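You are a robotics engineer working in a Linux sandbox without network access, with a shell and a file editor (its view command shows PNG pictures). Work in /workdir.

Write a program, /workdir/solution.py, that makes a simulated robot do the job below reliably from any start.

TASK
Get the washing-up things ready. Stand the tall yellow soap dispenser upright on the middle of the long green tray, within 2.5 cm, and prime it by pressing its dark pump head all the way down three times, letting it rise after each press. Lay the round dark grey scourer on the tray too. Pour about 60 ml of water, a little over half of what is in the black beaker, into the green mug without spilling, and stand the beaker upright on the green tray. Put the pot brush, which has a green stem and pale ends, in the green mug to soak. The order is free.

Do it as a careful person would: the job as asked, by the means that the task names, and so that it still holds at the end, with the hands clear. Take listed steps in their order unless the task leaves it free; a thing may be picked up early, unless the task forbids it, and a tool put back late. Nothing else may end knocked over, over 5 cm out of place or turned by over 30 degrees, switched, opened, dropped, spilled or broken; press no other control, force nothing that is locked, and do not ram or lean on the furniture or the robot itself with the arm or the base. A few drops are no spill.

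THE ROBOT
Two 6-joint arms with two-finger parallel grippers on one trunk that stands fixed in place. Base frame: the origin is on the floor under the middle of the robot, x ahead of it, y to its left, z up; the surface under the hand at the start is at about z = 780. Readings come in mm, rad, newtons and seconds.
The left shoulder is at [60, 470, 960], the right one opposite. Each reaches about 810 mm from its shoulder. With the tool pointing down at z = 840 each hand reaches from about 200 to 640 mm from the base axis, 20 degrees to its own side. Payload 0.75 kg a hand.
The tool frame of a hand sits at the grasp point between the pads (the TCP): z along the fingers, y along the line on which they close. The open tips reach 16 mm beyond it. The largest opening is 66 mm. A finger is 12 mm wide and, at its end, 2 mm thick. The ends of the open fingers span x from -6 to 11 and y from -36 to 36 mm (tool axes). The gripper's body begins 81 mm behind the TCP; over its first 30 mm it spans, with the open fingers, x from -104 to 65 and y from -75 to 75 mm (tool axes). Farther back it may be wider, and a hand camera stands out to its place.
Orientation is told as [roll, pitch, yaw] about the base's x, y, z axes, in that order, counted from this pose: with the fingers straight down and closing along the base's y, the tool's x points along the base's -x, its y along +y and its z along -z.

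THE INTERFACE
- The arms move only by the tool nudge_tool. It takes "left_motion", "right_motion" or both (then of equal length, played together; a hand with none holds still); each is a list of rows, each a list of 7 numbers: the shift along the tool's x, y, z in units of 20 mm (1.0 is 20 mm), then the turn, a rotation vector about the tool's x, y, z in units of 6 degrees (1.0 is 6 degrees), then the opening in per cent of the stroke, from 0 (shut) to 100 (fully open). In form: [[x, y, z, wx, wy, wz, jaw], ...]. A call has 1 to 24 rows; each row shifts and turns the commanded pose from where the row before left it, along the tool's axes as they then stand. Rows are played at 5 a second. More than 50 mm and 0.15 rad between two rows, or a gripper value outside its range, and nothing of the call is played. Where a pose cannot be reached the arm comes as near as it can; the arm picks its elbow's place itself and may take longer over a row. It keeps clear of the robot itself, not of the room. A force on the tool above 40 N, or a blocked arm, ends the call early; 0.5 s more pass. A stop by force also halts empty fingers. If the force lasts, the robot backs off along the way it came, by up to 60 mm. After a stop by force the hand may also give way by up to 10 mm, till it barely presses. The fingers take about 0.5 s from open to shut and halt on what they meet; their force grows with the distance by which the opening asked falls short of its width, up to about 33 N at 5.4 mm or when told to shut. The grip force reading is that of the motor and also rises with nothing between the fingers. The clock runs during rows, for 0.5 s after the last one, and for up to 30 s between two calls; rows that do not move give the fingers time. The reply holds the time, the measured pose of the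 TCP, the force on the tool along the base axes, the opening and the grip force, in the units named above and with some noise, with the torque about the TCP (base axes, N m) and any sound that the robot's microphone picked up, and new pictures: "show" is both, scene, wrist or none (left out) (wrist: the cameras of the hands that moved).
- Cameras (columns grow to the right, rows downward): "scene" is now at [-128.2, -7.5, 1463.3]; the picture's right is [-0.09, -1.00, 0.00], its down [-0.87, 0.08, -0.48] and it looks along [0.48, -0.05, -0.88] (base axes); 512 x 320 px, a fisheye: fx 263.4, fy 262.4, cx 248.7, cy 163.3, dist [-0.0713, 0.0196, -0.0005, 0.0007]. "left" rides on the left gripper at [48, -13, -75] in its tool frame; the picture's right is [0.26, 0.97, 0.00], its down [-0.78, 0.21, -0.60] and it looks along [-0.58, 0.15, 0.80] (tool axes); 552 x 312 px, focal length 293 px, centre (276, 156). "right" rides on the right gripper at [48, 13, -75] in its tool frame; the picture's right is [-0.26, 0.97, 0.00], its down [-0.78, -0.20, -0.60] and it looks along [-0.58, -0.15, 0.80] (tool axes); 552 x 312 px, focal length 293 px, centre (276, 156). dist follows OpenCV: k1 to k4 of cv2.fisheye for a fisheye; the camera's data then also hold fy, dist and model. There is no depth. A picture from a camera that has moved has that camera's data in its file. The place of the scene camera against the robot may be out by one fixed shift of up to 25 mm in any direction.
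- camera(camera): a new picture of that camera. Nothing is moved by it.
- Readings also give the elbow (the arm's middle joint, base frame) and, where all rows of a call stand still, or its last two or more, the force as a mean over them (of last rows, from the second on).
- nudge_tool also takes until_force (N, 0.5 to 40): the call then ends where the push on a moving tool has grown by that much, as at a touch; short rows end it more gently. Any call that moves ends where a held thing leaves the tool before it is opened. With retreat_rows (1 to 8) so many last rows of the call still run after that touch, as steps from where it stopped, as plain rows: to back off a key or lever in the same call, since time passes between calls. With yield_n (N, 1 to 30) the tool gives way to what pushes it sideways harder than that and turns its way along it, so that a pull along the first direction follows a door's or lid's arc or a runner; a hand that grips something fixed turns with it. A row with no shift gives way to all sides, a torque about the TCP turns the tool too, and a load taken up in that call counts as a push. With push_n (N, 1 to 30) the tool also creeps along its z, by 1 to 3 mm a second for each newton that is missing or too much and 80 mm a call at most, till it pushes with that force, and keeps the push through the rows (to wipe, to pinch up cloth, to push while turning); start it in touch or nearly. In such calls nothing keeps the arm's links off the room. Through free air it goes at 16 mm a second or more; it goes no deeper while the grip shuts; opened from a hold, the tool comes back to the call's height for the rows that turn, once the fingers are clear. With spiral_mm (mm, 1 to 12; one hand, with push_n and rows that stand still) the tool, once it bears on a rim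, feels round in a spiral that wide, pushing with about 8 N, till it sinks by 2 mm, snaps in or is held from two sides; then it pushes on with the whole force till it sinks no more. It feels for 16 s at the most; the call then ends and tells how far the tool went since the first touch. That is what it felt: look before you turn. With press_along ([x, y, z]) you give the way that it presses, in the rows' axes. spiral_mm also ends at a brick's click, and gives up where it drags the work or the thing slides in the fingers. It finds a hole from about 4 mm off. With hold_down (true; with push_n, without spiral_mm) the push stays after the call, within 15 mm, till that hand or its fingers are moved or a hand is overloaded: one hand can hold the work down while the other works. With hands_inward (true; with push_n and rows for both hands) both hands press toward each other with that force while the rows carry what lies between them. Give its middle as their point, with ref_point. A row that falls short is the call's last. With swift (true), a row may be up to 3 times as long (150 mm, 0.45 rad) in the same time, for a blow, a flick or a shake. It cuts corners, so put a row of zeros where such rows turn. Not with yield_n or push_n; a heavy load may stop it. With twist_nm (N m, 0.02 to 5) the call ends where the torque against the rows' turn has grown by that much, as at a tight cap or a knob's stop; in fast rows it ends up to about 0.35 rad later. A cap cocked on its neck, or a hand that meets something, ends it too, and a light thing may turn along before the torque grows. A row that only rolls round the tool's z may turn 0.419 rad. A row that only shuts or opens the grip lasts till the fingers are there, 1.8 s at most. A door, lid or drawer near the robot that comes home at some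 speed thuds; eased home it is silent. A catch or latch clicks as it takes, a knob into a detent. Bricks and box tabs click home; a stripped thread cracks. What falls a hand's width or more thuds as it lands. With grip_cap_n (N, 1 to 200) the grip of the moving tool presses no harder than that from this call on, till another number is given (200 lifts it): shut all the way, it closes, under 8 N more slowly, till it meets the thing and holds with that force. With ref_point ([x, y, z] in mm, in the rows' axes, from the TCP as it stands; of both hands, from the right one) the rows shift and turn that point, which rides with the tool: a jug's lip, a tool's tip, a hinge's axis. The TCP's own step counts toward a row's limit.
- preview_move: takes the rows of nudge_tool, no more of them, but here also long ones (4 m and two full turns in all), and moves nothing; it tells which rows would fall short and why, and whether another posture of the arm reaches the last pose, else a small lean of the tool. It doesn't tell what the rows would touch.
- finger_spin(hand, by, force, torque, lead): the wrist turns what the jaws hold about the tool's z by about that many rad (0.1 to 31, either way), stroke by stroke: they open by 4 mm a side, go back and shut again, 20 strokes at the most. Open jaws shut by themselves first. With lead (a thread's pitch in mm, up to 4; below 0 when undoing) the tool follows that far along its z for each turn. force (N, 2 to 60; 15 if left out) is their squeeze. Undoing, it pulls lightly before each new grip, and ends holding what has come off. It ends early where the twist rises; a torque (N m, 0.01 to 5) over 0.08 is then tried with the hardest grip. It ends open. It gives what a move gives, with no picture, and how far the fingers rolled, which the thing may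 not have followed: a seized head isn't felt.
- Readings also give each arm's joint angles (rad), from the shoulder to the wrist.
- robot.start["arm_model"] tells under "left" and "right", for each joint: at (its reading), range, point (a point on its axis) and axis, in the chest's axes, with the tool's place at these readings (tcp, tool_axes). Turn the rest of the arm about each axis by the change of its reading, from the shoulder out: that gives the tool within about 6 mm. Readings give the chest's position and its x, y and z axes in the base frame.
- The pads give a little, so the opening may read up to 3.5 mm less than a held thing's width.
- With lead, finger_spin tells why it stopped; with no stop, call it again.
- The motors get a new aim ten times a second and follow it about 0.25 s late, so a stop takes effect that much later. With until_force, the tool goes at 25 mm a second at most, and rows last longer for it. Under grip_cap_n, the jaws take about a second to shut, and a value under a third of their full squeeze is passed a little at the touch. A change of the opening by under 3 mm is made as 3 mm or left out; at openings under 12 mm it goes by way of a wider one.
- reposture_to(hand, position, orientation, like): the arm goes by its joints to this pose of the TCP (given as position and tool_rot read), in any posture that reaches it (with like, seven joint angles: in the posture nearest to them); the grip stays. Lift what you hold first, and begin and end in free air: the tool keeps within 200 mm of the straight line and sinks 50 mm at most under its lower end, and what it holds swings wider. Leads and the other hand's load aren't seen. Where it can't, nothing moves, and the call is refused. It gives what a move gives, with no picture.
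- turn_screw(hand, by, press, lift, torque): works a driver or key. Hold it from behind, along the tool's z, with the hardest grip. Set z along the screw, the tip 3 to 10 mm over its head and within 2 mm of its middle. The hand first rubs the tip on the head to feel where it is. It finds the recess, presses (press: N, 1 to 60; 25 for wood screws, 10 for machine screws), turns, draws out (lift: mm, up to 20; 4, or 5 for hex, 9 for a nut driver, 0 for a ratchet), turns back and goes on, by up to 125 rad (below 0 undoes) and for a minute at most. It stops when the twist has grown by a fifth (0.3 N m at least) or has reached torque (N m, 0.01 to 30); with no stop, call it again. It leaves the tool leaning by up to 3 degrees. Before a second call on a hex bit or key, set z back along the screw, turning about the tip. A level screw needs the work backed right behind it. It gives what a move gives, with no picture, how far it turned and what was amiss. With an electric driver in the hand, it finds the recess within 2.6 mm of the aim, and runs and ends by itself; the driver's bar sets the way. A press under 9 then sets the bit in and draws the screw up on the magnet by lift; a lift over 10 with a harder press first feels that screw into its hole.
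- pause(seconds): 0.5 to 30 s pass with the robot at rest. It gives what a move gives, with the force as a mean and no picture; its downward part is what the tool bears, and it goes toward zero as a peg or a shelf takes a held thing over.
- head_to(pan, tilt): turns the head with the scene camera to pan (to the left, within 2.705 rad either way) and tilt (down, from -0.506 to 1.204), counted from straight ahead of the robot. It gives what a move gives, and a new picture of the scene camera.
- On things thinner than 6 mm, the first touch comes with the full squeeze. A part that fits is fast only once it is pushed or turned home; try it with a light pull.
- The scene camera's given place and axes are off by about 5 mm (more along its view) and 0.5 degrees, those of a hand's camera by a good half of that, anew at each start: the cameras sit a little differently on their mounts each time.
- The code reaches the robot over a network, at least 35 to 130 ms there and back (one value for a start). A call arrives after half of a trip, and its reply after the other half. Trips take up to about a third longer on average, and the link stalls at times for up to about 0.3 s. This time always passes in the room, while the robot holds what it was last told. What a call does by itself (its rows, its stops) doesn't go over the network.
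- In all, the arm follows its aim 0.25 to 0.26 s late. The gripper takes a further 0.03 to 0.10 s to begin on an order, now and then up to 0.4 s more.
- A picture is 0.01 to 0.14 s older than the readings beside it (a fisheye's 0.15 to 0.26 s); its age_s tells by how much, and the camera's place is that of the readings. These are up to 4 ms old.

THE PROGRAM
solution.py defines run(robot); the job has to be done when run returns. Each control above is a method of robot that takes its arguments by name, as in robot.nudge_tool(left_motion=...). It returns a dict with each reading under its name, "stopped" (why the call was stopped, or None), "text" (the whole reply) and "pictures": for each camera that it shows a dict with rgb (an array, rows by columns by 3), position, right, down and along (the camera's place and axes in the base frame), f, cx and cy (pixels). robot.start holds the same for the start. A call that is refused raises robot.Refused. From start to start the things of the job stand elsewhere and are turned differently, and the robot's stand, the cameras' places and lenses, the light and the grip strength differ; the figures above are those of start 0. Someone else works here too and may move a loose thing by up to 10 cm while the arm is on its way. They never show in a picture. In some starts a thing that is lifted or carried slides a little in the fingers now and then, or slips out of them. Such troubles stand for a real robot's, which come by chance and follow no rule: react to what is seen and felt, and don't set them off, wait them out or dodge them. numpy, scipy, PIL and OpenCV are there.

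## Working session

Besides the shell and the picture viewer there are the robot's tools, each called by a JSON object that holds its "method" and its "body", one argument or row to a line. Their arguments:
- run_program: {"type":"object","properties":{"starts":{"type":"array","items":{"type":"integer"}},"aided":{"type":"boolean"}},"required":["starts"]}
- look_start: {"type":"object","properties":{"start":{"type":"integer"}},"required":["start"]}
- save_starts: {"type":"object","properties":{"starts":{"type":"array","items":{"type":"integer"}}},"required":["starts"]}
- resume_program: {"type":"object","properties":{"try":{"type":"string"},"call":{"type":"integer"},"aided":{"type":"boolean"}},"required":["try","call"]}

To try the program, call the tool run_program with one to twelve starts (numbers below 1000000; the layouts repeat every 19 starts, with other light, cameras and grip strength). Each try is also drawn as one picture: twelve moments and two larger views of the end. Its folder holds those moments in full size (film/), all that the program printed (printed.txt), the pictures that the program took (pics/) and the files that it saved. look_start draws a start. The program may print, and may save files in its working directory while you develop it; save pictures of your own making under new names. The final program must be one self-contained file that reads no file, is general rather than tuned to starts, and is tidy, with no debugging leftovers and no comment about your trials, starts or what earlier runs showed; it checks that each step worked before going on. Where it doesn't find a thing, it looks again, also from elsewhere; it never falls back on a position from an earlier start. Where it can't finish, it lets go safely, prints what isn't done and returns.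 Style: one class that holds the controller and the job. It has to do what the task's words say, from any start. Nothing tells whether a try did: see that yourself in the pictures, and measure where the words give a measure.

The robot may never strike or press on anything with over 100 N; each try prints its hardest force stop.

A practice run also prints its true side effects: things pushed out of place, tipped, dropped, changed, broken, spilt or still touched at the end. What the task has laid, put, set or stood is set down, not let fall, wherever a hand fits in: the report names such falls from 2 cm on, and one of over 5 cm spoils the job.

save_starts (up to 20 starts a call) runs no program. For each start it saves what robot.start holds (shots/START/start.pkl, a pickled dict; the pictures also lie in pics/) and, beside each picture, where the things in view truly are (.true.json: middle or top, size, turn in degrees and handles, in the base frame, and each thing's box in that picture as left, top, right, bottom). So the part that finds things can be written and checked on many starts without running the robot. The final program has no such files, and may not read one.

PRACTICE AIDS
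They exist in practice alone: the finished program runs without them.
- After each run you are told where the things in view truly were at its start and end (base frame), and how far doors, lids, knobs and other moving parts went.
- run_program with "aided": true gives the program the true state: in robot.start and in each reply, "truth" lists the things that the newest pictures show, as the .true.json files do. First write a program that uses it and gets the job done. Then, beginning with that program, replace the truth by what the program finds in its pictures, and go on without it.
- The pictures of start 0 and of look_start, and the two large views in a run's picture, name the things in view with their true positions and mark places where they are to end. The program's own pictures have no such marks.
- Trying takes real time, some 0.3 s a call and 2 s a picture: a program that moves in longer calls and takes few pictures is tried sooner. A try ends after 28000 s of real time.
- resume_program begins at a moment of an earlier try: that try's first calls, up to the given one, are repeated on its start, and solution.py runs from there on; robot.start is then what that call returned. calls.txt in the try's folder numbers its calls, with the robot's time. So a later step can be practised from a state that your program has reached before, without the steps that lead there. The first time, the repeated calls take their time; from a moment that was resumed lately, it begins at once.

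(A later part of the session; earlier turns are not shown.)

```bash
cd /workdir; cat src/p4_see.py
```

```text
    # Seeing

    def table_top(self):
        return TABLE + self.state[SLOT["table"]][0]

    def stance(self, name, state=None):
        """The pose of a thing's foot."""
        state, thing = self.state if state is None else state, self.things[name]
        if thing.hand:
            return self.tool(thing.hand) @ thing.grip
        x, y, yaw = state[SLOT[name]]
        return shift(x, y, TABLE + state[SLOT["table"]][0] + thing.lift) @ turn(Z, yaw)

    def forget(self, key, spread):
        """Untie a part of the state from the rest, with a new doubt."""
        slot = SLOT[key]
        self.doubt[slot, :] = self.doubt[:, slot] = 0
        self.doubt[slot, slot] = np.diag(np.square(spread))

    def camera_pose(self, view, state):
        pose = view.given @ from_vector(state[..., SLOT[view.camera]] + state[..., SLOT["picture"]])
        if view.camera == "scene":
            return pose
        return self.misreading(view.camera, view.joints, state[..., SLOT[view.camera + " joints"]]) @ pose

    def camera_slopes(self, view, state):
        """How the camera shifts and turns, in its own axes, with each part of the state."""
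        moved = self.camera_pose(view, state + 1e-4 * np.eye(len(state)))
        return to_vector(np.linalg.inv(self.camera_pose(view, state)) @ moved).T / 1e-4

    def take(self, camera):
        """A new picture, with the likelihood of each colour at each pixel."""
        picture = self.robot.camera(camera=camera)["pictures"][camera]
        given = shift(picture["position"])
        left, _, right = np.linalg.svd(np.column_stack([picture["right"], picture["down"], picture["along"]]))
        given[:3, :3] = left @ right
        view = SimpleNamespace(camera=camera, given=given, rgb=picture["rgb"].astype(np.float32),
                               focal=np.array([picture["f"], picture.get("fy", picture["f"])]),
                               centre=np.array([picture["cx"], picture["cy"]]) - 0.5, fisheye=picture.get("dist"),
                               joints=None if camera == "scene" else self.joints(camera))
        red, green, blue = np.moveaxis(np.log(cv2.GaussianBlur(view.rgb, (0, 0), 0.6) + 8), -1, 0)
        view.shades = np.dstack([red - green, 2.25 * green - blue - 1.25 * red, (red + green + blue) / 3])
        self.cover(view, self.state)
        view.eye = self.camera_pose(view, self.state)
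        steep = unit(place_of(view.eye) - self.cells)[:, Z] > 0.42
        bare, depth = project(view, view.eye, self.cells[steep & (self.relief < 1)])
        bare = bare[(depth > 0) & (pick(view.owner, bare) < 0) & (pick(view.depth, bare) > 0)]
        if len(bare) > 40 or camera not in self.wood:
            self.wood[camera] = np.median(pick(view.shades, bare), 0) if len(bare) else self.wood["scene"]
        odds = {colour: sum(weight / np.prod(spread) * np.exp(-0.5 * np.sum(
            ((view.shades - self.wood[camera] - middle) / spread) ** 2, -1)) for weight, middle, spread in mixture)
            for colour, mixture in COLOURS.items()}
        view.colours = {colour: np.float32(odds[colour] / sum(
            (odds[rival] for rival in {colour, "wood", "green", "other"}), 1e-30)) for colour in odds}
        return view

    def sight_fingers(self, hand):
        """Find where a hand's camera sits on its mount, from where it shows the open fingertips."""
        view, tool, mirror = self.take(hand), self.read_pose(hand), np.array([1, SIDE[hand], 1])
        starts, ends = FINGER_EDGES[:, :-1, None], FINGER_EDGES[:, 1:, None]
        points = starts + np.linspace(0.15, 0.85, 6)[:, None] * (ends - starts)
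        outward = unit(np.cross(ends - starts, starts - EYE))
        seat = np.zeros(3)
        for step, counts, gap in ((1, (6, 6, 13), 1.2), (0.25, (6, 6, 8), 0.5)):
            seats = seat + step * np.array(list(itertools.product(*[range(-count, count + 1) for count in counts])))
            inner, outer = (pick(view.shades[..., 2], project(view, view.given @ shift(seats), transform(
                tool, mirror * (points + side * outward).reshape(-1, 3)))[0]) for side in (-gap, gap))
            contrast = np.clip(outer - inner, -0.2, 0.4).mean(1)
            seat = np.average(seats, 0, np.maximum(contrast - contrast.max() + 0.04, 0))
        if contrast.max() > 0.25:
            self.state[SLOT[hand]][:3] = seat
            self.forget(hand, [0.7, 0.7, 1] + DOUBT[hand][3:])

    def cover(self, view, state):
        """Paint which thing or arm is expected in front at each pixel, and how far away."""
        camera, patches = self.camera_pose(view, state), []
        for name, thing in self.things.items():
            for piece in PARTS[name] if thing.found and not thing.doubtful else []:
                pixels, depth = project(view, camera, transform(self.stance(name, state), piece.points))
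                if np.mean(depth > 10) >= 0.6:
                    patches.append((1e4 if name == "tray" else depth[depth > 10].mean(), list(PARTS).index(name),
                                    cv2.convexHull(np.float32(pixels[depth > 10]))))
        circle = np.column_stack([np.cos(np.arange(12) * np.pi / 6), np.sin(np.arange(12) * np.pi / 6)])
        for hand in set(HANDS) - {view.camera}:
            centres, radii = self.balls(hand, self.joints(hand))
            for pixel, depth, radius in zip(*project(view, camera, centres), radii):
                if depth > 2 * radius:
                    patches.append((depth, len(PARTS), pixel + circle * (radius + 14) * view.focal / depth))
        if view.camera in HANDS:
            shut = 1 - self.readings[view.camera + "_width"] / OPENING
            for outline in (1 - shut) * FINGER_OUTLINES[0] + shut * FINGER_OUTLINES[1]:
                patches.append((0, len(PARTS), outline * [SIDE[view.camera], 1] * view.focal + view.centre))
        view.depth = np.full(view.rgb.shape[:2], 2e4, np.float32)
        view.owner = np.full(view.rgb.shape[:2], -1, np.float32)
        for depth, number, outline in sorted(patches, key=lambda patch: -patch[0]):
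            outline = np.int32(np.clip(outline.reshape(-1, 2), -5000, 5000).round())
            for image, value in ((view.depth, depth), (view.owner, number)):
                cv2.fillConvexPoly(image, outline, float(value))
                cv2.polylines(image, [outline], True, float(value), 3 if depth else 12)
        view.depth[:2] = view.depth[-2:] = view.depth[:, :2] = view.depth[:, -2:] = 0

    def in_sight(self, view, name, pixels, depth):
        """Whether points of a thing can show; the mug does not show against the tray, which has its colour."""
        front, owner, names = pick(view.depth, pixels), pick(view.owner, pixels), list(PARTS)
        visible = (depth > 20) & (front > 0) & ((owner == names.index(name)) | (front > depth))
        return visible & (owner != names.index("tray")) if name == "mug" else visible

    def outline(self, view, camera, name, stance, use, count):
        """About count points on a thing's outline: a list of (colour, points, normals, middle)."""
        hulls = [(piece, hull_of(camera, transform(stance, piece.points))) for piece in PARTS[name]]
        hulls = [(piece, corners) for piece, corners in hulls if corners is not None]
        chosen = [(piece, corners) for piece, corners in hulls if use in piece.use]
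        length = sum(np.linalg.norm(np.diff(unit(corners - place_of(camera)), axis=0), axis=1).sum()
                     for _, corners in chosen)
        found = []
        for piece, corners in chosen:
            points, normals = rim_points(camera, corners, max(min(length, 1.8) / count, 1.5 / view.focal[0]))
            free = np.ones(len(points), bool)
            for other, other_corners in hulls:
                if other is not piece and (use != "turn" or other.use != use):
                    free &= ~within(camera, other_corners, points)
            if free.any():
                found.append((piece.colour, points[free], normals[free], transform(stance, piece.points).mean(0)))
        return found

    def match(self, view, cameras, name, stance, offsets=np.zeros(3), use="find"):
        """How well a thing fits the picture, for several cameras or offsets: (contrast, share in sight)."""
        camera = cameras.reshape(-1, 4, 4)[0]
        total = seen = np.zeros(np.broadcast_shapes(cameras.shape[:-2], offsets.shape[:-1]))
        count = 0
        for colour, points, normals, middle in self.outline(view, camera, name, stance, use, 44):
            if colour is None:
                continue
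            gap = np.maximum(2.5, 1.3 * np.linalg.norm(points - place_of(camera), axis=1) / view.focal[0])[:, None]
            room = np.sum((points - middle) * normals, 1, keepdims=True)
            inward = np.minimum(np.where(np.arange(len(points))[:, None] % 2, gap, 3 * gap), 0.8 * room)
            outward = np.where(np.arange(len(points))[:, None] % 2, 1.2 * gap, 3 * gap)
            inner, depth = project(view, cameras, points - inward * normals + offsets[..., None, :])
            outer, _ = project(view, cameras, points + outward * normals + offsets[..., None, :])
            visible = self.in_sight(view, name, inner, depth) & self.in_sight(view, name, outer, depth)
            contrast = pick(view.colours[colour], inner) - pick(view.colours[colour], outer)
            total, seen, count = total + np.sum(contrast * visible, -1), seen + visible.sum(-1), count + len(points)
        count = np.clip(count, 1, 50)
        return total / np.maximum(seen, 0.35 * count), np.minimum(seen / count, 1)

    def search(self, view, camera, name, stance, reach, step, turns=(0,), use="find"):
        """The best fit of a thing near a stance: (contrast, share in sight, stance)."""
        ticks = np.arange(-(reach // step), reach // step + 1) * step
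        offsets = np.array([(x, y, 0) for x in ticks for y in ticks], float)
        best = (-1, 0, stance)
        for angle in turns:
            turned = stance @ turn(Z, angle)
            contrast, share = self.match(view, camera, name, turned, offsets, use)
            index = np.argmax(contrast - 0.03 * np.linalg.norm(offsets, axis=1) / reach)
            if contrast[index] > best[0]:
                best = (contrast[index], share[index], shift(offsets[index]) @ turned)
        return best

    def hunt(self, view, camera, name, middles, reach, use="find"):
        """The best fit of a thing anywhere near some points."""
        sweep = {"tray": 180, "fallen brush": 360}.get(name, 0)
        coarse = np.arange(0, max(sweep, 1), 15) * DEG
        fine = DEG * np.array(range(-9, 10, 3) if sweep else range(-60, 91, 30) if name == "brush" else [0])
        step = 14 if name == "tray" else 4 if use == "near" else 7
        starts = [shift(x, y, self.table_top()) @ turn(Z, self.state[SLOT[name]][2]) for x, y in middles]
        fits = sorted((self.search(view, camera, name, start, reach, step, coarse, use) for start in starts),
                      key=lambda fit: -fit[0])
        return max((self.search(view, camera, name, fit[2], 12, 3, fine, use) for fit in fits[:3]), key=lambda fit: fit[0])

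    def align(self, view):
        """A state near the estimate in which the known things roughly fit the picture."""
        slopes = self.camera_slopes(view, self.state)
        spread = slopes @ self.doubt @ slopes.T
        if np.sqrt(np.trace(spread[3:, 3:])) < 1.2 * DEG:
            return self.state.copy()
        root, camera = np.linalg.cholesky(spread), self.camera_pose(view, self.state)
        best = np.zeros((1, 6))
        for count, scatter in ((5000, 1.15), (1500, 0.4), (1000, 0.2), (700, 0.1), (500, 0.05)):
            tries = np.vstack([best, self.random.choice(best, count) + scatter * self.random.normal(size=(count, 6))])
            cameras = camera @ from_vector(tries @ root.T)
            score = -0.012 * np.sum(tries ** 2, 1)
            for name in self.known():
                contrast, share = self.match(view, cameras, name, self.stance(name))
                score += contrast * np.sqrt(share)
            best = tries[np.argsort(-score)[:count // 100]]
        return self.state + self.doubt @ slopes.T @ np.linalg.solve(spread, root @ best[0])

    def standing(self):
        return [name for name, thing in self.things.items() if thing.found and not thing.hand]

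    def known(self):
        return [name for name in self.standing() if not self.things[name].doubtful]

    def rename(self, name, shape):
        """Note that a thing now has another shape."""
        self.things[shape] = self.things.pop(name)
        return shape

    def settle(self, name, stance, spread):
        """Note that a thing now stands about there."""
        thing, yaw = self.things[name], yaw_of(stance)
        thing.votes = 0.25 * np.cos(TURNS - yaw) ** 9 * thing.found
        thing.found, thing.doubtful, thing.hand, thing.lift = True, False, None, 0.0
        for base in {"tray": (), "brush": ("tray", "mug")}.get(name, ("tray",)):
            if self.things[base].found and self.rests_on(base, place_of(stance)):
                thing.lift = FLOOR
        self.state[SLOT[name]] = *place_of(stance)[:2], yaw
        self.forget(name, [spread, spread, TURN_DOUBT])

    def rests_on(self, base, point, margin=0):
        """Whether a point is on the tray, by a margin, or in the mug, where a brush may lean as far as the rim."""
        if base == "tray":
            return beyond_rim(self.stance(base), point[None])[0] < -margin
        return np.linalg.norm((point - place_of(self.stance(base)))[:2]) < INSIDE[base][1] + 5

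    def track(self, view, camera, name):
        """The stance in which a picture shows a thing, where it is expected or round about; else None."""
        def more_than_a_head(stance):
            return use == "find" or self.match(view, camera, name, stance)[0] > 0.1

        expected = self.stance(name)
        near = np.linalg.norm(place_of(camera - expected) - [0, 0, HEIGHT[name]]) < 210
        use = "near" if near and name == "dispenser" and self.match(view, camera, name, expected)[1] < 0.5 else "find"
        if self.match(view, camera, name, expected, use=use)[1] < 0.25:
            return None
        contrast, _, stance = self.search(view, camera, name, expected, 7.5, 1.5, use=use)
        if contrast < 0.75 and unit(place_of(camera) - place_of(expected))[Z] > 0.35:
            better, share, elsewhere = self.hunt(view, camera, name, [place_of(expected)[:2]], 120, use)
            margin = 0.1 if near and 12 < np.linalg.norm(place_of(elsewhere - expected)) < 40 else 0.2
            if better > max(contrast + margin, 0.9 * SURE[name]) and share > 0.4 and more_than_a_head(elsewhere):
                self.settle(name, elsewhere, 20)
                return elsewhere
        return stance if contrast > 0.6 * SURE[name] - 0.05 and more_than_a_head(stance) else None

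    def discover(self, view, camera, name):
        """Search the table for a thing, a lost brush in either shape: (its shape, its stance or None)."""
        lost = self.things[name].found
        middles = [(x, y) for x, y in itertools.product(*[np.arange(low + 85, high, 175) for low, high in WORK_AREA])
                   if unit(place_of(camera) - [x, y, TABLE])[Z] > 0.55]
        if not middles or lost and view.camera == "scene":
            return name, None
        fits = {shape: self.hunt(view, camera, shape, middles, 91) for shape in (BRUSHES if lost and name in BRUSHES else [name])}
        sure = [shape for shape, (contrast, share, _) in fits.items() if contrast > SURE[shape] and share > 0.5]
        if not sure:
            return name, None
        shape = max(sure, key=lambda shape: fits[shape][0])
        self.settle(self.rename(name, shape), fits[shape][2], 40)
        return shape, fits[shape][2]

    def watch_grip(self, hand, views):
        """See whether a hanging thing has slid or swung in the fingers, from these views and the hand's own."""
        name, tool = self.held_by(hand), self.tool(hand)
        grip, swings = self.things[name].grip, np.arange(-24, 25, 2) * DEG
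        slides = np.array(list(itertools.product(range(-6, 7, 3), range(-39, 22, 3))))
        offsets = slides @ [np.cross([0, 1, 0], grip[:3, Z]), grip[:3, Z]]
        fit = -0.3 * np.abs(swings)[:, None] - np.abs(slides) @ [0.008, 0.002]
        for view in *views, self.take(hand):
            use = "near" if view.camera == hand and name == "dispenser" else "find"
            contrast, share = np.stack([self.match(view, view.eye, name, tool @ turn(Y, swing) @ grip,
                                                   offsets @ tool[:3, :3].T, use) for swing in swings], 1)
            fit += contrast * np.sqrt(share)
        if fit.max() > fit[len(swings) // 2, np.abs(slides).max(1) <= 3].max() + (0.12 if len(views) > 1 else 0.22):
            weights = np.exp((fit - fit.max()) / 0.03)
            weights /= weights.sum()
            self.things[name].grip = shift(weights.sum(0) @ offsets) @ turn(Y, weights.sum(1) @ swings) @ grip

    def vote_on_turn(self, view, guess, name):
        """Weigh how a thing is turned, by its handle, nozzle or long side."""
        thing, camera, slot = self.things[name], self.camera_pose(view, guess), SLOT[name].stop - 1
        foot = shift(place_of(self.stance(name, guess)))
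        weight = min(1, 300 / np.linalg.norm(place_of(foot) - place_of(camera)))
        fits = np.array([self.match(view, camera, name, foot @ turn(Z, angle), use="turn") for angle in TURNS])
        thing.votes += weight * (fits[:, 0] - 0.15) * np.sqrt(fits[:, 1])
        best = TURNS[thing.votes.argmax()]
        agreement = np.cos(best - guess[slot])
        if name in ("mug", "dispenser") or (agreement if name == "fallen brush" else abs(agreement)) < 0.95:
            self.state[slot] = guess[slot] = best
            self.doubt[slot, :] = self.doubt[:, slot] = 0
            self.doubt[slot, slot] = TURN_DOUBT ** 2

    def find_edges(self, view, colour, pixels, normals, reach):
        """How far along the normals the picture's edges lie, and how clear they are (0 to 1)."""
        offsets = np.arange(-reach - 1.5, reach + 1.6, 0.5)
        shades = profile(view.shades, pixels, normals, offsets) * [1.5, 0.9, 0.6]
        strength = np.linalg.norm(shades[:, 6:] - shades[:, :-6], axis=2)
        if colour:
            likeness = profile(view.colours[colour], pixels, normals, offsets)
            strength *= 0.5 + np.clip(likeness[:, :-6] - likeness[:, 6:], -0.3, 1)
        offsets = offsets[3:-3]
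        best = np.argmax(strength * np.exp(-0.5 * (offsets / reach) ** 2), 1)
        across = profile(view.rgb, pixels + normals * offsets[best, None], normals, np.arange(-2.5, 2.6, 0.5))
        inner, outer = across[:, :2].mean(1, keepdims=True), across[:, -2:].mean(1, keepdims=True)
        blend = np.clip(np.sum((across - outer) * (inner - outer), 2) / (np.sum((inner - outer) ** 2, 2) + 1), 0, 1)
        return offsets[best] + blend.sum(1) / 2 - 2.57, np.clip(strength[np.arange(len(best)), best] / 0.25, 0, 1)

    def edge_equations(self, view, guess, name, slopes, reach):
        """What a thing's edges say about the state: (slopes, misses, weights), in pixels."""
        camera, stance = self.camera_pose(view, guess), self.stance(name, guess)
        equations = []
        for colour, points, normals, _ in self.outline(view, camera, name, stance, "fit", 160):
            pixels, depth = project(view, camera, points)
            nudged = [project(view, camera, points + 0.1 * way)[0] - pixels
                      for way in (*np.eye(3), np.cross(normals, unit(points - place_of(camera))), normals)]
            across = unit(nudged[3][:, ::-1] * [1, -1])
            across *= np.sign(np.sum(across * nudged[4], 1, keepdims=True))
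            visible = np.all([self.in_sight(view, name, pixels + side * across, depth) for side in (-3, 3)], 0)
            if not visible.any():
                continue
            pull = np.column_stack([np.sum(step * across, 1) / 0.1 for step in nudged[:3]])
            rows = -np.hstack([pull @ camera[:3, :3], np.cross(points - place_of(camera), pull) @ camera[:3, :3]]) @ slopes
            rows[:, SLOT["table"]] = pull[:, 2:]
            rows[:, SLOT[name]][:, :2] = pull[:, :2]
            if name in ("tray", *BRUSHES):
                rows[:, SLOT[name]][:, 2] = np.cross(points - place_of(stance), pull)[:, Z]
            misses, clarity = self.find_edges(view, colour, pixels, across, reach)
            weights = clarity ** 2 / (0.45 ** 2 + (0.35 * view.focal[0] / depth) ** 2)
            equations.append((rows[visible], misses[visible], weights[visible]))
        if not equations:
            return np.zeros((0, len(guess))), np.zeros(0), np.zeros(0)
        rows, misses, weights = (np.concatenate(column) for column in zip(*equations))
        return rows, misses, weights * min(0.35, 16 / len(rows))

    def fit_outlines(self, view, guess, names):
        """Update the filter from the edges of these things."""
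        prior = np.linalg.inv(self.doubt)
        for reach in (4, 3, 2, 2) if view.camera == "scene" else (8, 6, 4, 3, 2):
            slopes = self.camera_slopes(view, guess)
            rows, misses, weights = (np.concatenate(column) for column in zip(
                *[self.edge_equations(view, guess, name, slopes, reach) for name in names]))
            step = np.zeros(len(guess))
            for _ in range(4):
                trusted = rows.T * weights / (1 + ((misses - rows @ step) / (0.4 * reach)) ** 2)
                knowledge = prior + trusted @ rows
                step = np.linalg.solve(knowledge, trusted @ misses + prior @ (self.state - guess))
            guess = guess + step
        self.state, self.doubt = guess, np.linalg.inv(knowledge)

    def carve(self, view):
        """Lower the relief of the clutter wherever the picture shows wood or a known thing beyond it."""
        pixels, depth = project(view, view.eye, self.cells + RELIEF_LEVELS[:, None, None] * [0, 0, 1])
        owner, front = pick(view.owner, pixels), pick(view.depth, pixels)
        wood = pick(cv2.blur(view.colours["wood"], (3, 3)), pixels) > 0.5
        open_view = (depth > 30) & (front > depth)
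        self.clear |= open_view & np.where(owner < 0, wood, owner < len(PARTS))
        self.blocked |= open_view & (owner < 0) & ~wood
        solid = np.cumprod(self.blocked & ~self.clear, 0)
        self.relief = solid.sum(0) * RELIEF_LEVELS[1]
        self.room = None

    def mark_glass(self, view):
        """Give a wide berth to grey patches: they are all that shows of a glass of water or of polished steel."""
        self.cover(view, self.state)
        grey = (cv2.blur(view.colours["grey"], (11, 11)) > 0.65) & (view.owner < 0)
        under = pick(grey, project(view, view.eye, self.cells + [0, 0, 35])[0]).reshape(len(RELIEF_GRID[X]), -1)
        apart = ndimage.distance_transform_edt(~under).ravel() * RELIEF_STEP
        self.glass, self.room = GLASS[1] * (apart < GLASS[0]) * under.any(), None

    def look(self, camera):
        """Take a picture and learn from it; the view's "seen" names the things that it showed."""
        self.state[SLOT["picture"]] = 0
        self.forget("picture", np.multiply(DOUBT["picture"], 0.3 if camera == "scene" else 1))
        drift = np.zeros(len(self.state))
        if camera in HANDS:
            arm = self.arms[camera]
            drift[SLOT[camera + " joints"]] = 0.15 * DEG * min(1, np.linalg.norm(self.joints(camera) - arm.seen_from))
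            arm.seen_from = self.joints(camera)
        for name in self.things:
            drift[SLOT[name]] = 0.3, 0.3, 0.1 * DEG
        self.doubt += np.diag(drift ** 2)
        view = self.take(camera)
        guess, view.seen = self.align(view), []
        known = self.known()
        for name in known + [name for name, thing in self.things.items() if name not in known and not thing.hand]:
            self.cover(view, guess)
            eye = self.camera_pose(view, guess)
            name, stance = (name, self.track(view, eye, name)) if name in known else self.discover(view, eye, name)
            if stance is not None:
                view.seen.append(name)
                guess[SLOT[name]] = *place_of(stance)[:2], self.state[SLOT[name]][2]
                if any("turn" in piece.use for piece in PARTS[name]):
                    self.vote_on_turn(view, guess, name)
        if view.seen:
            self.cover(view, guess)
            self.fit_outlines(view, guess, view.seen)
            view.eye = self.camera_pose(view, self.state)
            self.cover(view, self.state)
            self.carve(view)
        return view

    def water_in(self, view, vessel):
        """The ml of water that a picture shows in a vessel, or None if the water's edge is not clear."""
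        camera = np.linalg.inv(self.stance(vessel)) @ view.eye
        eye, rim = place_of(camera), HEIGHT[vessel]
        angles = np.arctan2(-eye[Y], -eye[X]) + np.linspace(-1, 1, 31)
        ring = np.column_stack([np.cos(angles), np.sin(angles), 0 * angles])
        shade = view.shades @ np.float32(WATER_SHADE[vessel])
        levels, steps = np.arange(FLOOR, rim - 10, 0.25), []
        for level in levels:
            points = ring * inner_radius(vessel, level) + [0, 0, level]
            pixels, depth = project(view, camera, points)
            through = points + (eye - points) * (rim - level) / (eye[Z] - level)
            visible = self.in_sight(view, vessel, pixels, depth) & (np.hypot(*through.T[:2]) < INSIDE[vessel][1] - 3)
            across = profile(shade, pixels, unit(project(view, camera, points + ring)[0] - pixels), np.array([-1, 1]))
            steps.append(np.clip(across[:, 0] - across[:, 1], -0.2, 0.8)[visible].sum() / max(visible.sum(), 15))
        steps = np.array(steps)
        peak = (steps > 0.7 * steps.max()) & (np.abs(levels - levels[steps.argmax()]) < 6)
        if steps.max() < 0.1:
            return None
        return volume(vessel, np.average(levels[peak], weights=steps[peak] - 0.7 * steps.max()))
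```

```bash
cd /workdir; cat src/p7_job.py
```

```text
    # Handling

    def check_hold(self, hand):
        """Make sure that the fingers still hold what they held, and as they held it."""
        name = self.held_by(hand)
        if not name or -4 < self.readings[hand + "_width"] - self.arms[hand].width < 0.9:
            return
        thing, self.arms[hand].width = self.things[name], self.readings[hand + "_width"]
        if self.arms[hand].width < 4:
            self.settle(name, self.stance(name), 40)
            thing.dropped = thing.doubtful = True
            raise Setback(f"the {name} has slipped from the fingers")
        thing.grip = thing.grip @ shift(0, 0, -SLIDE)
        raise Setback(f"the {name} has slid in the fingers")

    def travel(self, hand, goal):
        """Go to a posture by the safest route; a stop on the last bit of the way is left to the next step."""
        for _ in range(3):
            played = self.glide(hand, self.route(hand, goal), 18 if self.held_by(hand) else 32)
            if played or np.abs(self.joints(hand) - goal).max() < 0.25 and self.miss(hand, self.pose_at(hand, goal)) < 30:
                return
        raise Setback(f"the {hand} arm is held up")

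    def park(self, hand):
        if np.abs(self.joints(hand) - self.rest_joints(hand)).max() > 0.15:
            self.travel(hand, self.rest_joints(hand))
        if self.arms[hand].jaw < 100:
            self.set_jaw(hand, OPENING)

    def inspect(self, hands, point, distance):
        """Look at a point with the hand that has the better view of it."""
        (cost, joints), hand = min(((self.viewpoint(hand, point, distance), hand) for hand in hands),
                                   key=lambda choice: choice[0][0])
        if cost > HOPELESS:
            raise Setback("there is no place to look from")
        self.travel(hand, joints)
        return self.look(hand)

    def middle_of(self, name):
        return place_of(self.stance(name)) + [0, 0, HEIGHT[name] / 2]

    def examine(self, hand, name, distance):
        """Take a close look at a thing, which has to be there."""
        view = self.inspect([hand], self.middle_of(name), distance)
        if name not in view.seen:
            self.things[name].doubtful = True
            raise Setback(f"the {name} is not where it seemed to be")
        return view

    def confirm(self, names, busy):
        """See where some things are now and how the busy hand's load hangs; the other hand helps where needed."""
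        views, hanging = [self.look("scene")], self.held_by(busy) in HANGING
        if hanging or set(names) - set(views[0].seen):
            point = self.middle_of(names[0]) if names else place_of(self.stance(self.held_by(busy)))
            with contextlib.suppress(Setback):
                views.append(self.inspect([OTHER[busy]], point, 340))
            self.park(OTHER[busy])
            views[0] = self.look("scene")
        unseen = set(names).difference(*(view.seen for view in views))
        if unseen:
            raise Setback(f"the {unseen.pop()} is not to be seen")
        if hanging:
            self.watch_grip(busy, views)

    def aim(self, plan):
        """The planned grasp, corrected by what the hand's camera shows now."""
        seen = plan.name in self.look(plan.hand).seen
        moved = place_of(self.stance(plan.name)) - plan.origin
        if not seen or np.linalg.norm(moved) > 15:
            raise Setback(f"the {plan.name} is no longer where it was")
        return shift(moved) @ plan.grasp

    def pick_up(self, plan):
        """Take hold of a thing and lift it."""
        hand, name, arm, manner = plan.hand, plan.name, self.arms[plan.hand], GRASPS[plan.name]
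        self.travel(hand, plan.ready)
        self.look("scene")
        self.home_in(hand, self.aim(plan) @ shift(0, 0, min(manner.short, 0) - 34), 1.5)
        grasp = self.aim(plan)
        arm.release, arm.bare_trim = OPENING, arm.trim
        self.move_to(hand, grasp, 7)
        if self.miss(hand, grasp) > 8 or not manner.widths[0] < self.set_jaw(hand, 0) < manner.widths[1]:
            raise Setback(f"the {name} is not between the fingers")
        arm.width = self.readings[hand + "_width"]
        arm.release, grip = arm.width + manner.release, np.linalg.inv(self.tool(hand)) @ self.stance(name)
        if plan.righting:
            lay_flat = arm.width > np.mean(manner.widths)
            name, grip = self.rename(name, "brush"), grip @ LYING @ turn(Z, np.pi / 2 * lay_flat)
        off_centre = transform(grip, np.array([[0, 0, GRASPS[name].height]]))[0, Y]
        self.things[name].hand, self.things[name].grip = hand, shift(0, -off_centre, 0) @ grip
        self.home_in(hand, shift(0, 0, CARRY_HEIGHT) @ self.tool(hand), 8)
        view = self.look("scene")
        if name in HANGING:
            self.watch_grip(hand, [view])

    def hold_of(self, hand):
        """The tool's pose on what it holds, in a frame at the foot whose x is the tool's azimuth."""
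        hold = np.linalg.inv(self.things[self.held_by(hand)].grip)
        return turn(Z, np.arctan2(hold[X, Y], hold[Y, Y])) @ hold

    def hover(self, hand, bases, stops_for):
        """Carry what is held to the best of some stops, again if their bases have moved: (stops, option)."""
        for _ in range(4):
            stops, before = stops_for(), self.layout()
            cost, _, option = self.choose([stops], self.joints(hand))
            if cost > HOPELESS:
                self.arms[hand].goal = None
                raise Setback(f"the {hand} hand cannot get to its goal")
            self.travel(hand, stops.joints[0, option, 0])
            self.confirm(bases, hand)
            stops = stops_for()
            if stops.cost[0, option] < cost + 5 and all(
                    np.linalg.norm(place_of(self.stance(base) - before[base])) < 8 for base in bases):
                return stops, option
        raise Setback("things do not stay in their places")

    def put_down(self, hand, goal):
        """Carry what is held to goal() and stand it there."""
        name = self.held_by(hand)
        bases = [base for base in ("mug", "tray") if base in self.known() and self.rests_on(base, goal())]
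        stops, option = self.hover(hand, bases, lambda: self.stops_at(
            hand, name, self.hold_of(hand)[None], goal(), self.layout()))
        standing = stops.poses[0, option, 1]
        height = max([place_of(self.tool(hand) - standing)[Z]] + [HEIGHT[base] + 7 for base in bases])
        self.home_in(hand, shift(0, 0, height) @ standing, GRASPS[name].leeway)
        self.move_to(hand, shift(0, 0, min(height, 28)) @ standing, 8)
        self.lower(hand)

    def lower(self, hand):
        """Lower what is held till it stands, and let go."""
        name, arm = self.held_by(hand), self.arms[hand]
        commands, stalls, height = [arm.command], 0, place_of(self.stance(name))[Z] - self.table_top()
        foot = height
        for sunk, lag, went in self.sink(hand, 4, height + SLIDE + 28):
            commands.append(arm.command)
            stalls, foot = stalls + 1 if went < 1.6 else 0, height - sunk
            if place_of(self.tool(hand) @ shift(TIP))[Z] < self.table_top() + 5:
                break
            if (stalls >= 2 or foot < -5) and lag > (8 if foot < FLOOR + 7 else 26):
                self.send(hand, [commands[-max(stalls, 2) - 1]])
                break
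        else:
            self.check_hold(hand)
            if foot > FLOOR:
                raise Setback(f"the {name} has not come to stand")
        self.settle(name, self.stance(name), 4)
        self.things[name].dropped = False
        above_neck = place_of(self.tool(hand) - self.stance(name))[Z] - GRASPS[name].height
        self.let_go(hand, above_neck if name == "dispenser" and above_neck > 8 else 0)

    def let_go(self, hand, duck=0):
        """Open the fingers, lower them by duck if a nozzle might catch on them, and draw them back."""
        arm = self.arms[hand]
        self.set_jaw(hand, arm.release)
        arm.release, arm.trim = None, arm.bare_trim
        if duck:
            self.move_to(hand, shift(0, 0, -duck) @ self.tool(hand), 6)
        self.move_to(hand, self.tool(hand) @ shift(0, 0, -STAND_OFF), 9)

    def set_aside(self, hand):
        """Stand what is held on the table: right where it is if there is room, else on a free spot."""
        name, layout = self.held_by(hand), self.layout()
        stance = self.stance(name)
        below = np.r_[place_of(stance)[:2], self.table_top()]
        lowered = self.solve(hand, shift(below - place_of(stance)) @ self.tool(hand))
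        if (stance[Z, Z] > 0.99 and self.has_room(name, layout, below[None], 40)[0]
                and not np.isnan(lowered).any() and self.risk(hand, lowered, layout) < 6):
            return self.lower(hand)
        spots = self.free_spots(name, layout)
        costs = [self.choose([self.stops_at(hand, name, self.hold_of(hand)[None], spot, layout)], self.joints(hand))[0]
                 + np.linalg.norm(spot - below) / 200 for spot in spots]
        self.put_down(hand, lambda: spots[np.argmin(costs)])

    def pour(self, hand, in_beaker):
        """Tip the held beaker over the mug, briskly so that the water does not cling, and right it again."""
        stops, option = self.hover(hand, ["mug"], lambda: self.stops_to_pour(hand, self.hold_of(hand)[None], self.layout()))
        mug, heading = place_of(self.stance("mug")), stops.headings[option]
        hold = turn(Z, -stops.sides[option]) @ self.hold_of(hand)
        upright = beside(mug, heading, HEIGHT["mug"]) @ hold
        low = brim_tilt(in_beaker) - 9 * DEG
        high = brim_tilt(in_beaker - PORTION + self.in_mug) + POUR_LEAD
        down, up = np.arange(high, low, -POUR_RATES[0])[::-1], np.r_[np.arange(high, low, -POUR_RATES[1]), low]
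        self.move_to(hand, upright, 12, free=True)
        try:
            self.home_in(hand, pouring(mug, heading, low, POUR_GAP) @ hold, 2.5)
            self.look("scene")
            if np.linalg.norm(place_of(self.stance("mug")) - mug) > 10:
                raise Setback("the beaker's lip is not over the mug")
            path = self.follow(hand, pouring(mug, heading, np.r_[down, up], POUR_GAP + np.r_[0 * down, 6 * (up < high)]) @ hold)
            commands = self.commands_for(hand, self.joints(hand), path)
            if not self.in_reach(hand, commands):
                raise Setback("the pour is out of reach")
            self.pours, self.in_mug, self.gauged = self.pours + 1, PORTION, False
            self.send(hand, commands, swift=True)
        finally:
            self.move_to(hand, upright, 12)

    def bring(self, plan, goal):
        """Move a thing to goal(), and pour from it on the way if that is the plan."""
        hand, name = plan.hand, plan.name
        if name not in BRUSHES:
            self.inspect([hand], goal() + [0, 0, 30], 360)
        if name in BRUSHES or plan.pour:
            self.examine(hand, "mug", 320)
        view = self.examine(hand, name, 270)
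        in_beaker = self.water_in(view, name) if plan.pour else 0
        plan = self.plan_move(name, goal(), self.layout(), plan.pour, [hand])
        if plan.cost > HOPELESS or in_beaker is None:
            raise Setback(f"the {name} cannot be taken as planned")
        self.arms[hand].goal = goal
        self.pick_up(plan)
        if plan.pour:
            self.pour(hand, in_beaker)
        self.put_down(hand, goal)

    def deliver(self, plan, goal):
        """Bring a thing to goal(), or first to a handier spot on the table if the direct move is a poor one."""
        if plan.cost > max(RELAY_COST):
            cost, first, spot = self.plan_relay(plan.name, goal(), self.layout(), plan.pour)
            if cost < plan.cost:
                return self.bring(first, lambda: spot)
        self.bring(plan, goal)

    def press(self, hand, touch):
        """Press the pump head down till it stops, and let it rise."""
        self.home_in(hand, shift(0, 0, 14) @ touch, 2.5)
        height, bottomed = place_of(self.tool(hand) - touch)[Z], False
        for sunk, lag, went in self.sink(hand, 8, 120):
            bottomed = lag > 40 and went < 1.2
            if bottomed or sunk - height > PUMP_TRAVEL + 14:
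                break
        depth = place_of(touch - self.tool(hand))[Z]
        self.move_to(hand, shift(0, 0, 28) @ touch, 8)
        if not bottomed or depth < PUMP_TRAVEL / 2:
            raise Setback("the pump head has not gone down")
        self.presses += 1

    def prime(self):
        hand = self.plan_press(self.layout()).hand
        self.examine(hand, "dispenser", 330)
        plan = self.plan_press(self.layout(), [hand])
        if plan.cost > HOPELESS:
            raise Setback("the pump head is out of reach")
        self.set_jaw(hand, 0)
        self.travel(hand, plan.ready)
        self.confirm(["dispenser"], hand)
        moved = place_of(self.stance("dispenser")) - plan.origin
        if np.linalg.norm(moved) > 10:
            raise Setback("the dispenser is no longer where it was")
        while self.presses < PRESSES:
            self.press(hand, shift(moved) @ plan.touch)

    # The job

    def must_pour(self):
        return self.in_mug < PORTION - 12 and self.pours < 3

    def in_place(self, name):
        base = "mug" if name == "brush" else "tray"
        if not {name, base} <= set(self.known()) or name == "fallen brush" or self.things[name].dropped and base == "tray":
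            return False
        point = place_of(self.stance(name))
        if name == "dispenser":
            return np.linalg.norm((point - place_of(self.stance(base)))[:2]) < 18
        return self.rests_on(base, point, 24)

    def undone(self):
        jobs = [f"the {name} is not in its place" for name in self.things if name in GRASPS and not self.in_place(name)]
        if abs(self.in_mug - PORTION) > 12:
            jobs.append(f"the mug holds about {self.in_mug:.0f} ml")
        if self.presses < PRESSES:
            jobs.append(f"the pump has been pressed {self.presses} times")
        return jobs

    def seek(self, name):
        """Look for a thing with the hands' cameras: where it was, and then all over the table."""
        thing = self.things[name]
        points = [self.middle_of(name)] * thing.found + [np.array([440, y, TABLE]) for y in (0, 200, -200, 380, -400)]
        for number, point in enumerate(points):
            view = self.inspect(HANDS, point, 450 if number else 330)
            self.park(view.camera)
            if any(self.things[seen] is thing for seen in view.seen):
                return
            thing.doubtful = thing.found
        self.failures[name] += 2

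    def take_stock(self):
        """With both arms out of the way, see where everything is and how much water the mug holds."""
        view = self.look("scene")
        for name in list(self.things):
            if name in self.things and name not in view.seen and self.failures[name] < MOST_FAILURES:
                self.seek(name)
        self.mark_glass(view)
        if not self.gauged and "mug" in self.known():
            view = self.inspect(HANDS, self.middle_of("mug"), 240)
            self.park(view.camera)
            water = self.water_in(view, "mug")
            self.in_mug, self.gauged = self.in_mug if water is None else water, True

    def next_step(self):
        """Do the next piece of the job; tell whether there was one."""
        layout, known = self.layout(), self.known()
        wanted = [name for name in self.things if name in GRASPS and self.failures[name] < MOST_FAILURES
                  and (not self.in_place(name) or name == "beaker" and self.must_pour())]
        watered = not self.must_pour() or "beaker" in known or "beaker" not in wanted
        todo = frozenset(name for name in wanted if {name, "tray"} <= set(known) and (name not in BRUSHES or watered)
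                         and ("mug" in known or name not in BRUSHES and (name != "beaker" or not self.must_pour())))
        if todo:
            taken = [side for side in (1, -1) for name in ("beaker", "scourer") if self.in_place(name)
                     and np.linalg.norm(place_of(layout[name]) - self.goal_of(name, layout, side)) < TRAY_END]
            (_, plan), side = min(((self.plan_order(todo, layout, side, {}), side) for side in taken[:1] or (1, -1)),
                                  key=lambda choice: choice[0][0])
            self.task = plan.name
            self.deliver(plan, lambda: self.goal_of(plan.name, self.layout(), side))
        elif self.presses < PRESSES and self.in_place("dispenser") and self.failures["pump"] < MOST_FAILURES:
            self.task = "pump"
            self.prime()
        else:
            return bool(wanted) and max(self.failures["tray"], self.failures["mug"]) < MOST_FAILURES
        return True

    def clear_hands(self):
        """Stand down whatever is held, a hanging thing if possible at its goal, and bring both arms to rest."""
        for hand in HANDS:
            if self.held_by(hand) in HANGING and self.arms[hand].goal and self.failures[self.task] <= 3:
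                self.watch_grip(hand, [self.look("scene")])
                self.put_down(hand, self.arms[hand].goal)
            elif self.held_by(hand):
                self.set_aside(hand)
            elif self.arms[hand].release:
                self.let_go(hand)
        for hand in HANDS:
            self.park(hand)

    def get_ready(self):
        """Rest the arms, turn the head to the table, and let all three cameras see it."""
        for hand in HANDS:
            self.assume(hand, self.rest_joints(hand))
        self.readings = self.robot.head_to(pan=0.0, tilt=HEAD_TILT)
        self.look("scene")
        self.ready = True
        for hand in HANDS:
            self.sight_fingers(hand)
        for hand in HANDS:
            self.inspect([hand], np.array([460, 70 * SIDE[hand], TABLE + 20]), 470)
            self.park(hand)

    def give_up(self):
        """Leave off safely: lower what is still held where it is, and draw the arms back."""
        for hand in HANDS if self.ready else ():
            with contextlib.suppress(Setback, self.robot.Refused):
                if self.held_by(hand):
                    self.lower(hand)
                elif self.arms[hand].release:
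                    self.let_go(hand)
                self.park(hand)

    def run(self):
        for _ in range(MOST_ROUNDS):
            try:
                if not self.ready:
                    self.get_ready()
                self.clear_hands()
                self.take_stock()
                if not self.next_step():
                    break
            except (Setback, self.robot.Refused) as setback:
                self.failures[self.task] += 1
                print(f"Trying again: {setback}.")
        else:
            self.give_up()
        print("Not done: " + "; ".join(self.undone()) + "." if self.undone() else "All is done.")


def run(robot):
    WashingUp(robot).run()
```

```bash
cd /workdir; cat src/p5_move.py; cat dev/ctest.py
```

```text
    # Moving

    def joints(self, hand):
        """The joint angles as they read."""
        return np.delete(self.readings[hand + "_joint angles"], 2)

    def joint_errors(self, hand):
        return self.state[SLOT[hand + " joints"]]

    def pose_at(self, hand, joints):
        """Where the tool truly is when the joints read so."""
        return forward(hand, joints + self.joint_errors(hand))

    def misreading(self, hand, joints, errors):
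        """What takes a pose on the hand from where it reads to where it is."""
        return forward(hand, joints + errors) @ np.linalg.inv(forward(hand, joints))

    def read_pose(self, hand):
        roll, pitch, yaw = self.readings[hand + "_tool_rot"]
        return shift(self.readings[hand + "_position"]) @ turn(Z, yaw) @ turn(Y, pitch) @ turn(X, roll) @ turn(Y, np.pi)

    def tool(self, hand):
        return self.misreading(hand, self.joints(hand), self.joint_errors(hand)) @ self.read_pose(hand)

    def solve(self, hand, poses):
        """The joint readings that truly bring the tool to these poses; NaN where none do."""
        joints = inverse(hand, poses) - self.joint_errors(hand)
        joints[~np.all((joints > JOINT_LOW + 0.04) & (joints < JOINT_HIGH - 0.04), -1)] = np.nan
        return joints

    def follow(self, hand, poses):
        """The joint path from where the arm is through poses."""
        path = self.solve(hand, poses)
        if not np.all(np.abs(np.diff([self.joints(hand), *path], axis=0)) < 1.6):
            raise Setback(f"the {hand} hand cannot reach its goal")
        return path

    def commands_for(self, hand, start, path):
        """The commands under which the soft joints follow a path."""
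        arm, commands = self.arms[hand], []
        reaches = np.linalg.norm((place_of(forward(hand, path)) - SHOULDER[hand])[:, :2], axis=1)
        for before, joints, reach in zip([start, *path], path, reaches):
            arm.sliding = np.clip(arm.sliding + (joints - before) / (0.2 * DEG), -1, 1)
            command = (joints + arm.trim[0] - reach * SAG_BY_REACH
                       + arm.sliding * (arm.trim[1] + FRICTION + reach * FRICTION_BY_REACH))
            commands.append(np.clip(command, JOINT_LOW + 0.01, JOINT_HIGH - 0.01))
        return np.array(commands)

    def by_turns(self, hand, path):
        """The path with shoulder and elbow taking turns wherever they work against each other at a stretch.

        The force reading includes the joints' friction, and that of both at once would stop the arm.
        """
        both, rows = np.array([0, 1, 1, 0, 0, 0]), [self.joints(hand)]
        for joints in path:
            shoulder, elbow = (joints - rows[-1])[1:3] / DEG
            hard = self.arms[hand].stopped or (self.held_by(hand) == "dispenser" and shoulder < -0.1)
            if joints[2] < (80 if hard else 43) * DEG and min(shoulder, elbow) < -0.1 and max(shoulder, elbow) > -0.3:
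                lifted = np.where(both, np.minimum(rows[-1], joints), joints)
                rows.extend(np.repeat([rows[-1] - 0.5 * DEG * both, lifted - 0.5 * DEG * both, lifted], 2, 0))
            rows.append(joints)
        return np.array(rows[1:])

    def rows_for(self, hand, commands, swift=False):
        """Joint commands as rows for the robot, split where they are too long."""
        arm = self.arms[hand]
        poses = [forward(hand, arm.command)]
        for start, end in zip([arm.command, *commands], commands):
            step = to_vector(np.linalg.inv(poses[-1]) @ forward(hand, end))
            length = max(np.linalg.norm(step[:3]) / 46, np.linalg.norm(step[3:]) / 0.14)
            poses.extend(forward(hand, np.linspace(start, end, int(length / (3 if swift else 1)) + 2)[1:]))
        steps = to_vector(np.linalg.inv(poses[:-1]) @ np.array(poses[1:])) / np.repeat([20, 6 * DEG], 3)
        return np.column_stack([steps, np.full(len(steps), arm.jaw)]).tolist()

    def in_reach(self, hand, commands):
        """Whether the robot expects to play all of some swift commands."""
        return "fall short" not in self.robot.preview_move(**{hand + "_motion": self.rows_for(hand, commands, True)})["text"]

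    def send(self, hand, commands, **options):
        """Play joint commands, one a row; tell whether all were played."""
        arm, rows = self.arms[hand], self.rows_for(hand, commands, **options)
        for first in range(0, len(rows), 24):
            self.readings = self.robot.nudge_tool(**{hand + "_motion": rows[first:first + 24]}, **options)
            arm.stopped = bool(self.readings["stopped"])
            if arm.stopped or any("out of reach" in key for key in self.readings):
                arm.command, arm.sliding = self.joints(hand), np.zeros(6)
                with contextlib.suppress(self.robot.Refused):
                    self.assume(hand, self.commands_for(hand, arm.command, arm.command[None])[0])
                return False
        arm.command = commands[-1]
        return True

    def glide(self, hand, path, pace, free=True):
        """Follow a joint path at pace (mm a row), easing in and out; in free air, learn from the miss."""
        path = refine(np.vstack([self.joints(hand), path]), 0.02)
        poses = forward(hand, path)
        steps = to_vector(np.linalg.inv(poses[:-1]) @ poses[1:])
        effort = np.max([np.linalg.norm(steps[:, :3], axis=1) / pace,
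                         np.linalg.norm(steps[:, 3:], axis=1) / (0.04 + 0.002 * pace),
                         np.abs(np.diff(path, axis=0)).max(1) / 0.13], 0)
        rows = np.r_[0, np.cumsum(effort + 1e-6)]
        marks = np.linspace(0, rows[-1], int(rows[-1] / (9 if self.held_by(hand) else 19)) + 2)
        for start, end in zip(marks, marks[1:]):
            count = int(end - start) + (3 if end - start > 2 else 2)
            speeds = np.minimum(np.minimum(np.arange(count), np.arange(count)[::-1]) + 0.7, 3)
            progress = start + (end - start) * np.cumsum(speeds) / speeds.sum()
            piece = np.column_stack([np.interp(progress, rows, angles) for angles in path.T])
            played = self.send(hand, self.commands_for(hand, self.joints(hand), self.by_turns(hand, piece)))
            self.check_hold(hand)
            if not played:
                return False
        if free:
            arm, miss = self.arms[hand], path[-1] - self.joints(hand)
            miss = np.clip(miss, -1.5 * DEG, 1.5 * DEG)
            arm.trim = np.clip(arm.trim + [0.6 * miss, 0.25 * miss * arm.sliding], *TRIM_RANGE)
        return True

    def miss(self, hand, pose):
        return np.linalg.norm(place_of(self.tool(hand) - pose))

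    def move_to(self, hand, pose, pace, free=False):
        """Move straight to a pose; a stop on the way gets another go, and more as long as the tool gains ground."""
        left = np.inf
        while not self.glide(hand, self.follow(hand, between(self.tool(hand), pose)), pace, free):
            before, left = left, self.miss(hand, pose)
            if left > before - 3:
                raise Setback(f"the {hand} hand is held up")

    def home_in(self, hand, pose, within):
        """In free air, go on correcting till the tool is that near to a pose, or at length twice that."""
        for allowed in np.linspace(within, 2 * within, 5):
            if self.miss(hand, pose) < allowed:
                return
            self.move_to(hand, pose, 10, free=True)
        if self.miss(hand, pose) > max(2 * within, 7):
            raise Setback(f"the {hand} hand does not get to its goal")

    def sink(self, hand, step, reach):
        """Lower the aim step by step; after each, yield how far the tool has sunk, lags, and just went."""
        start, aim, sunk = self.tool(hand), self.joints(hand), 0.0
        for depth in np.arange(step, reach, step):
            path = inverse(hand, shift(0, 0, [-depth]) @ start) - self.joint_errors(hand)
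            if not np.all(np.abs(path - aim) < 0.5) or not self.send(hand, self.commands_for(hand, aim, path)):
                return
            aim, before, sunk = path[-1], sunk, place_of(start - self.tool(hand))[Z]
            yield sunk, depth - sunk, sunk - before

    def set_jaw(self, hand, width):
        """Open or shut the fingers to a width, and tell the width that they come to."""
        arm = self.arms[hand]
        arm.jaw = 100 * float(width) / OPENING if width < OPENING - 3.5 else 100.0
        self.send(hand, np.tile(arm.command, (3, 1)))
        return self.readings[hand + "_width"]

    def rest_joints(self, hand):
        return self.solve(hand, aimed([290, 470 * SIDE[hand], TABLE + 400], 0, np.pi / 2))

    def assume(self, hand, joints):
        """Command a posture outright, so that later rows are counted from a known pose."""
        pose = forward(hand, joints)
        angles = Rotation.from_matrix((pose @ turn(Y, np.pi))[:3, :3]).as_euler("xyz")
        self.readings = self.robot.reposture_to(hand=hand, position=place_of(pose).tolist(), orientation=angles.tolist(),
                                                like=np.insert(joints, 2, 0).tolist())
        self.arms[hand].command = self.joints(hand) if self.readings["stopped"] else joints
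"""close looks before a grasp: with the expected place displaced, the look must not confirm it.  ctest.py 'GLOB' [names]"""
import sys,re,copy
sys.path.insert(0,'/workdir/dev'); from replay import *
from multiprocessing import Pool
only=sys.argv[2:]
def one(d):
    rng=np.random.default_rng(0); res=[]
    run=d.split('/')[-1]; want={}; name=None
    for l in open(d+'/log.txt'):
        p=l.split()
        if len(p)<3: continue
        if p[1]=='EXAMINE': name,tag=p[3],'ex'
        elif p[1]=='PICK_UP': name,tag=p[2],'grasp'
        elif p[1] in('jaw','SETBACK'): name=None
        elif name and name!='fallen' and p[1]=='look' and p[2]!='scene' and (not only or name in only) and name[:3]+'[' not in l:
            want[int(p[0])]=name,tag; name=name if tag=='grasp' else None
    for n,w,v,T in views(run,list(want)):
        name,tag=want[n]; st,P=w.state.copy(),w.doubt.copy(); th=copy.deepcopy(w.things); true=place_of(w.stance(name)); out=[]
        for dist in (0,12,25,50,90):
            a=rng.uniform(0,7); w.state=st.copy(); w.doubt=P.copy(); w.things=copy.deepcopy(th); w.state[SLOT[name]][:2]+=dist*np.array([np.cos(a),np.sin(a)]); exp=place_of(w.stance(name))
            s=name in w.look(v.camera).seen; e=np.linalg.norm(place_of(w.stance(name))-true)
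            k='-' if not s else 'ok' if e<4 else 'far' if np.linalg.norm(place_of(w.stance(name))-exp)>15 else 'BAD'
            out.append(k+('' if k in('-','ok') else '%.0f'%e)); res.append(((name,tag,dist),k))
        w.state,w.doubt,w.things=st,P,th
        if out[0]!='ok' or any('BAD' in o for o in out[2:]): print(run,n,name,tag,*out,flush=True)
    return res
res={}
for k,x in sum(Pool(2).map(one,sorted(glob.glob('/workdir/runs/'+sys.argv[1]))),[]): res.setdefault(k,[]).append(x)
for k in sorted(res): print(k,dict(collections.Counter(res[k])))
```

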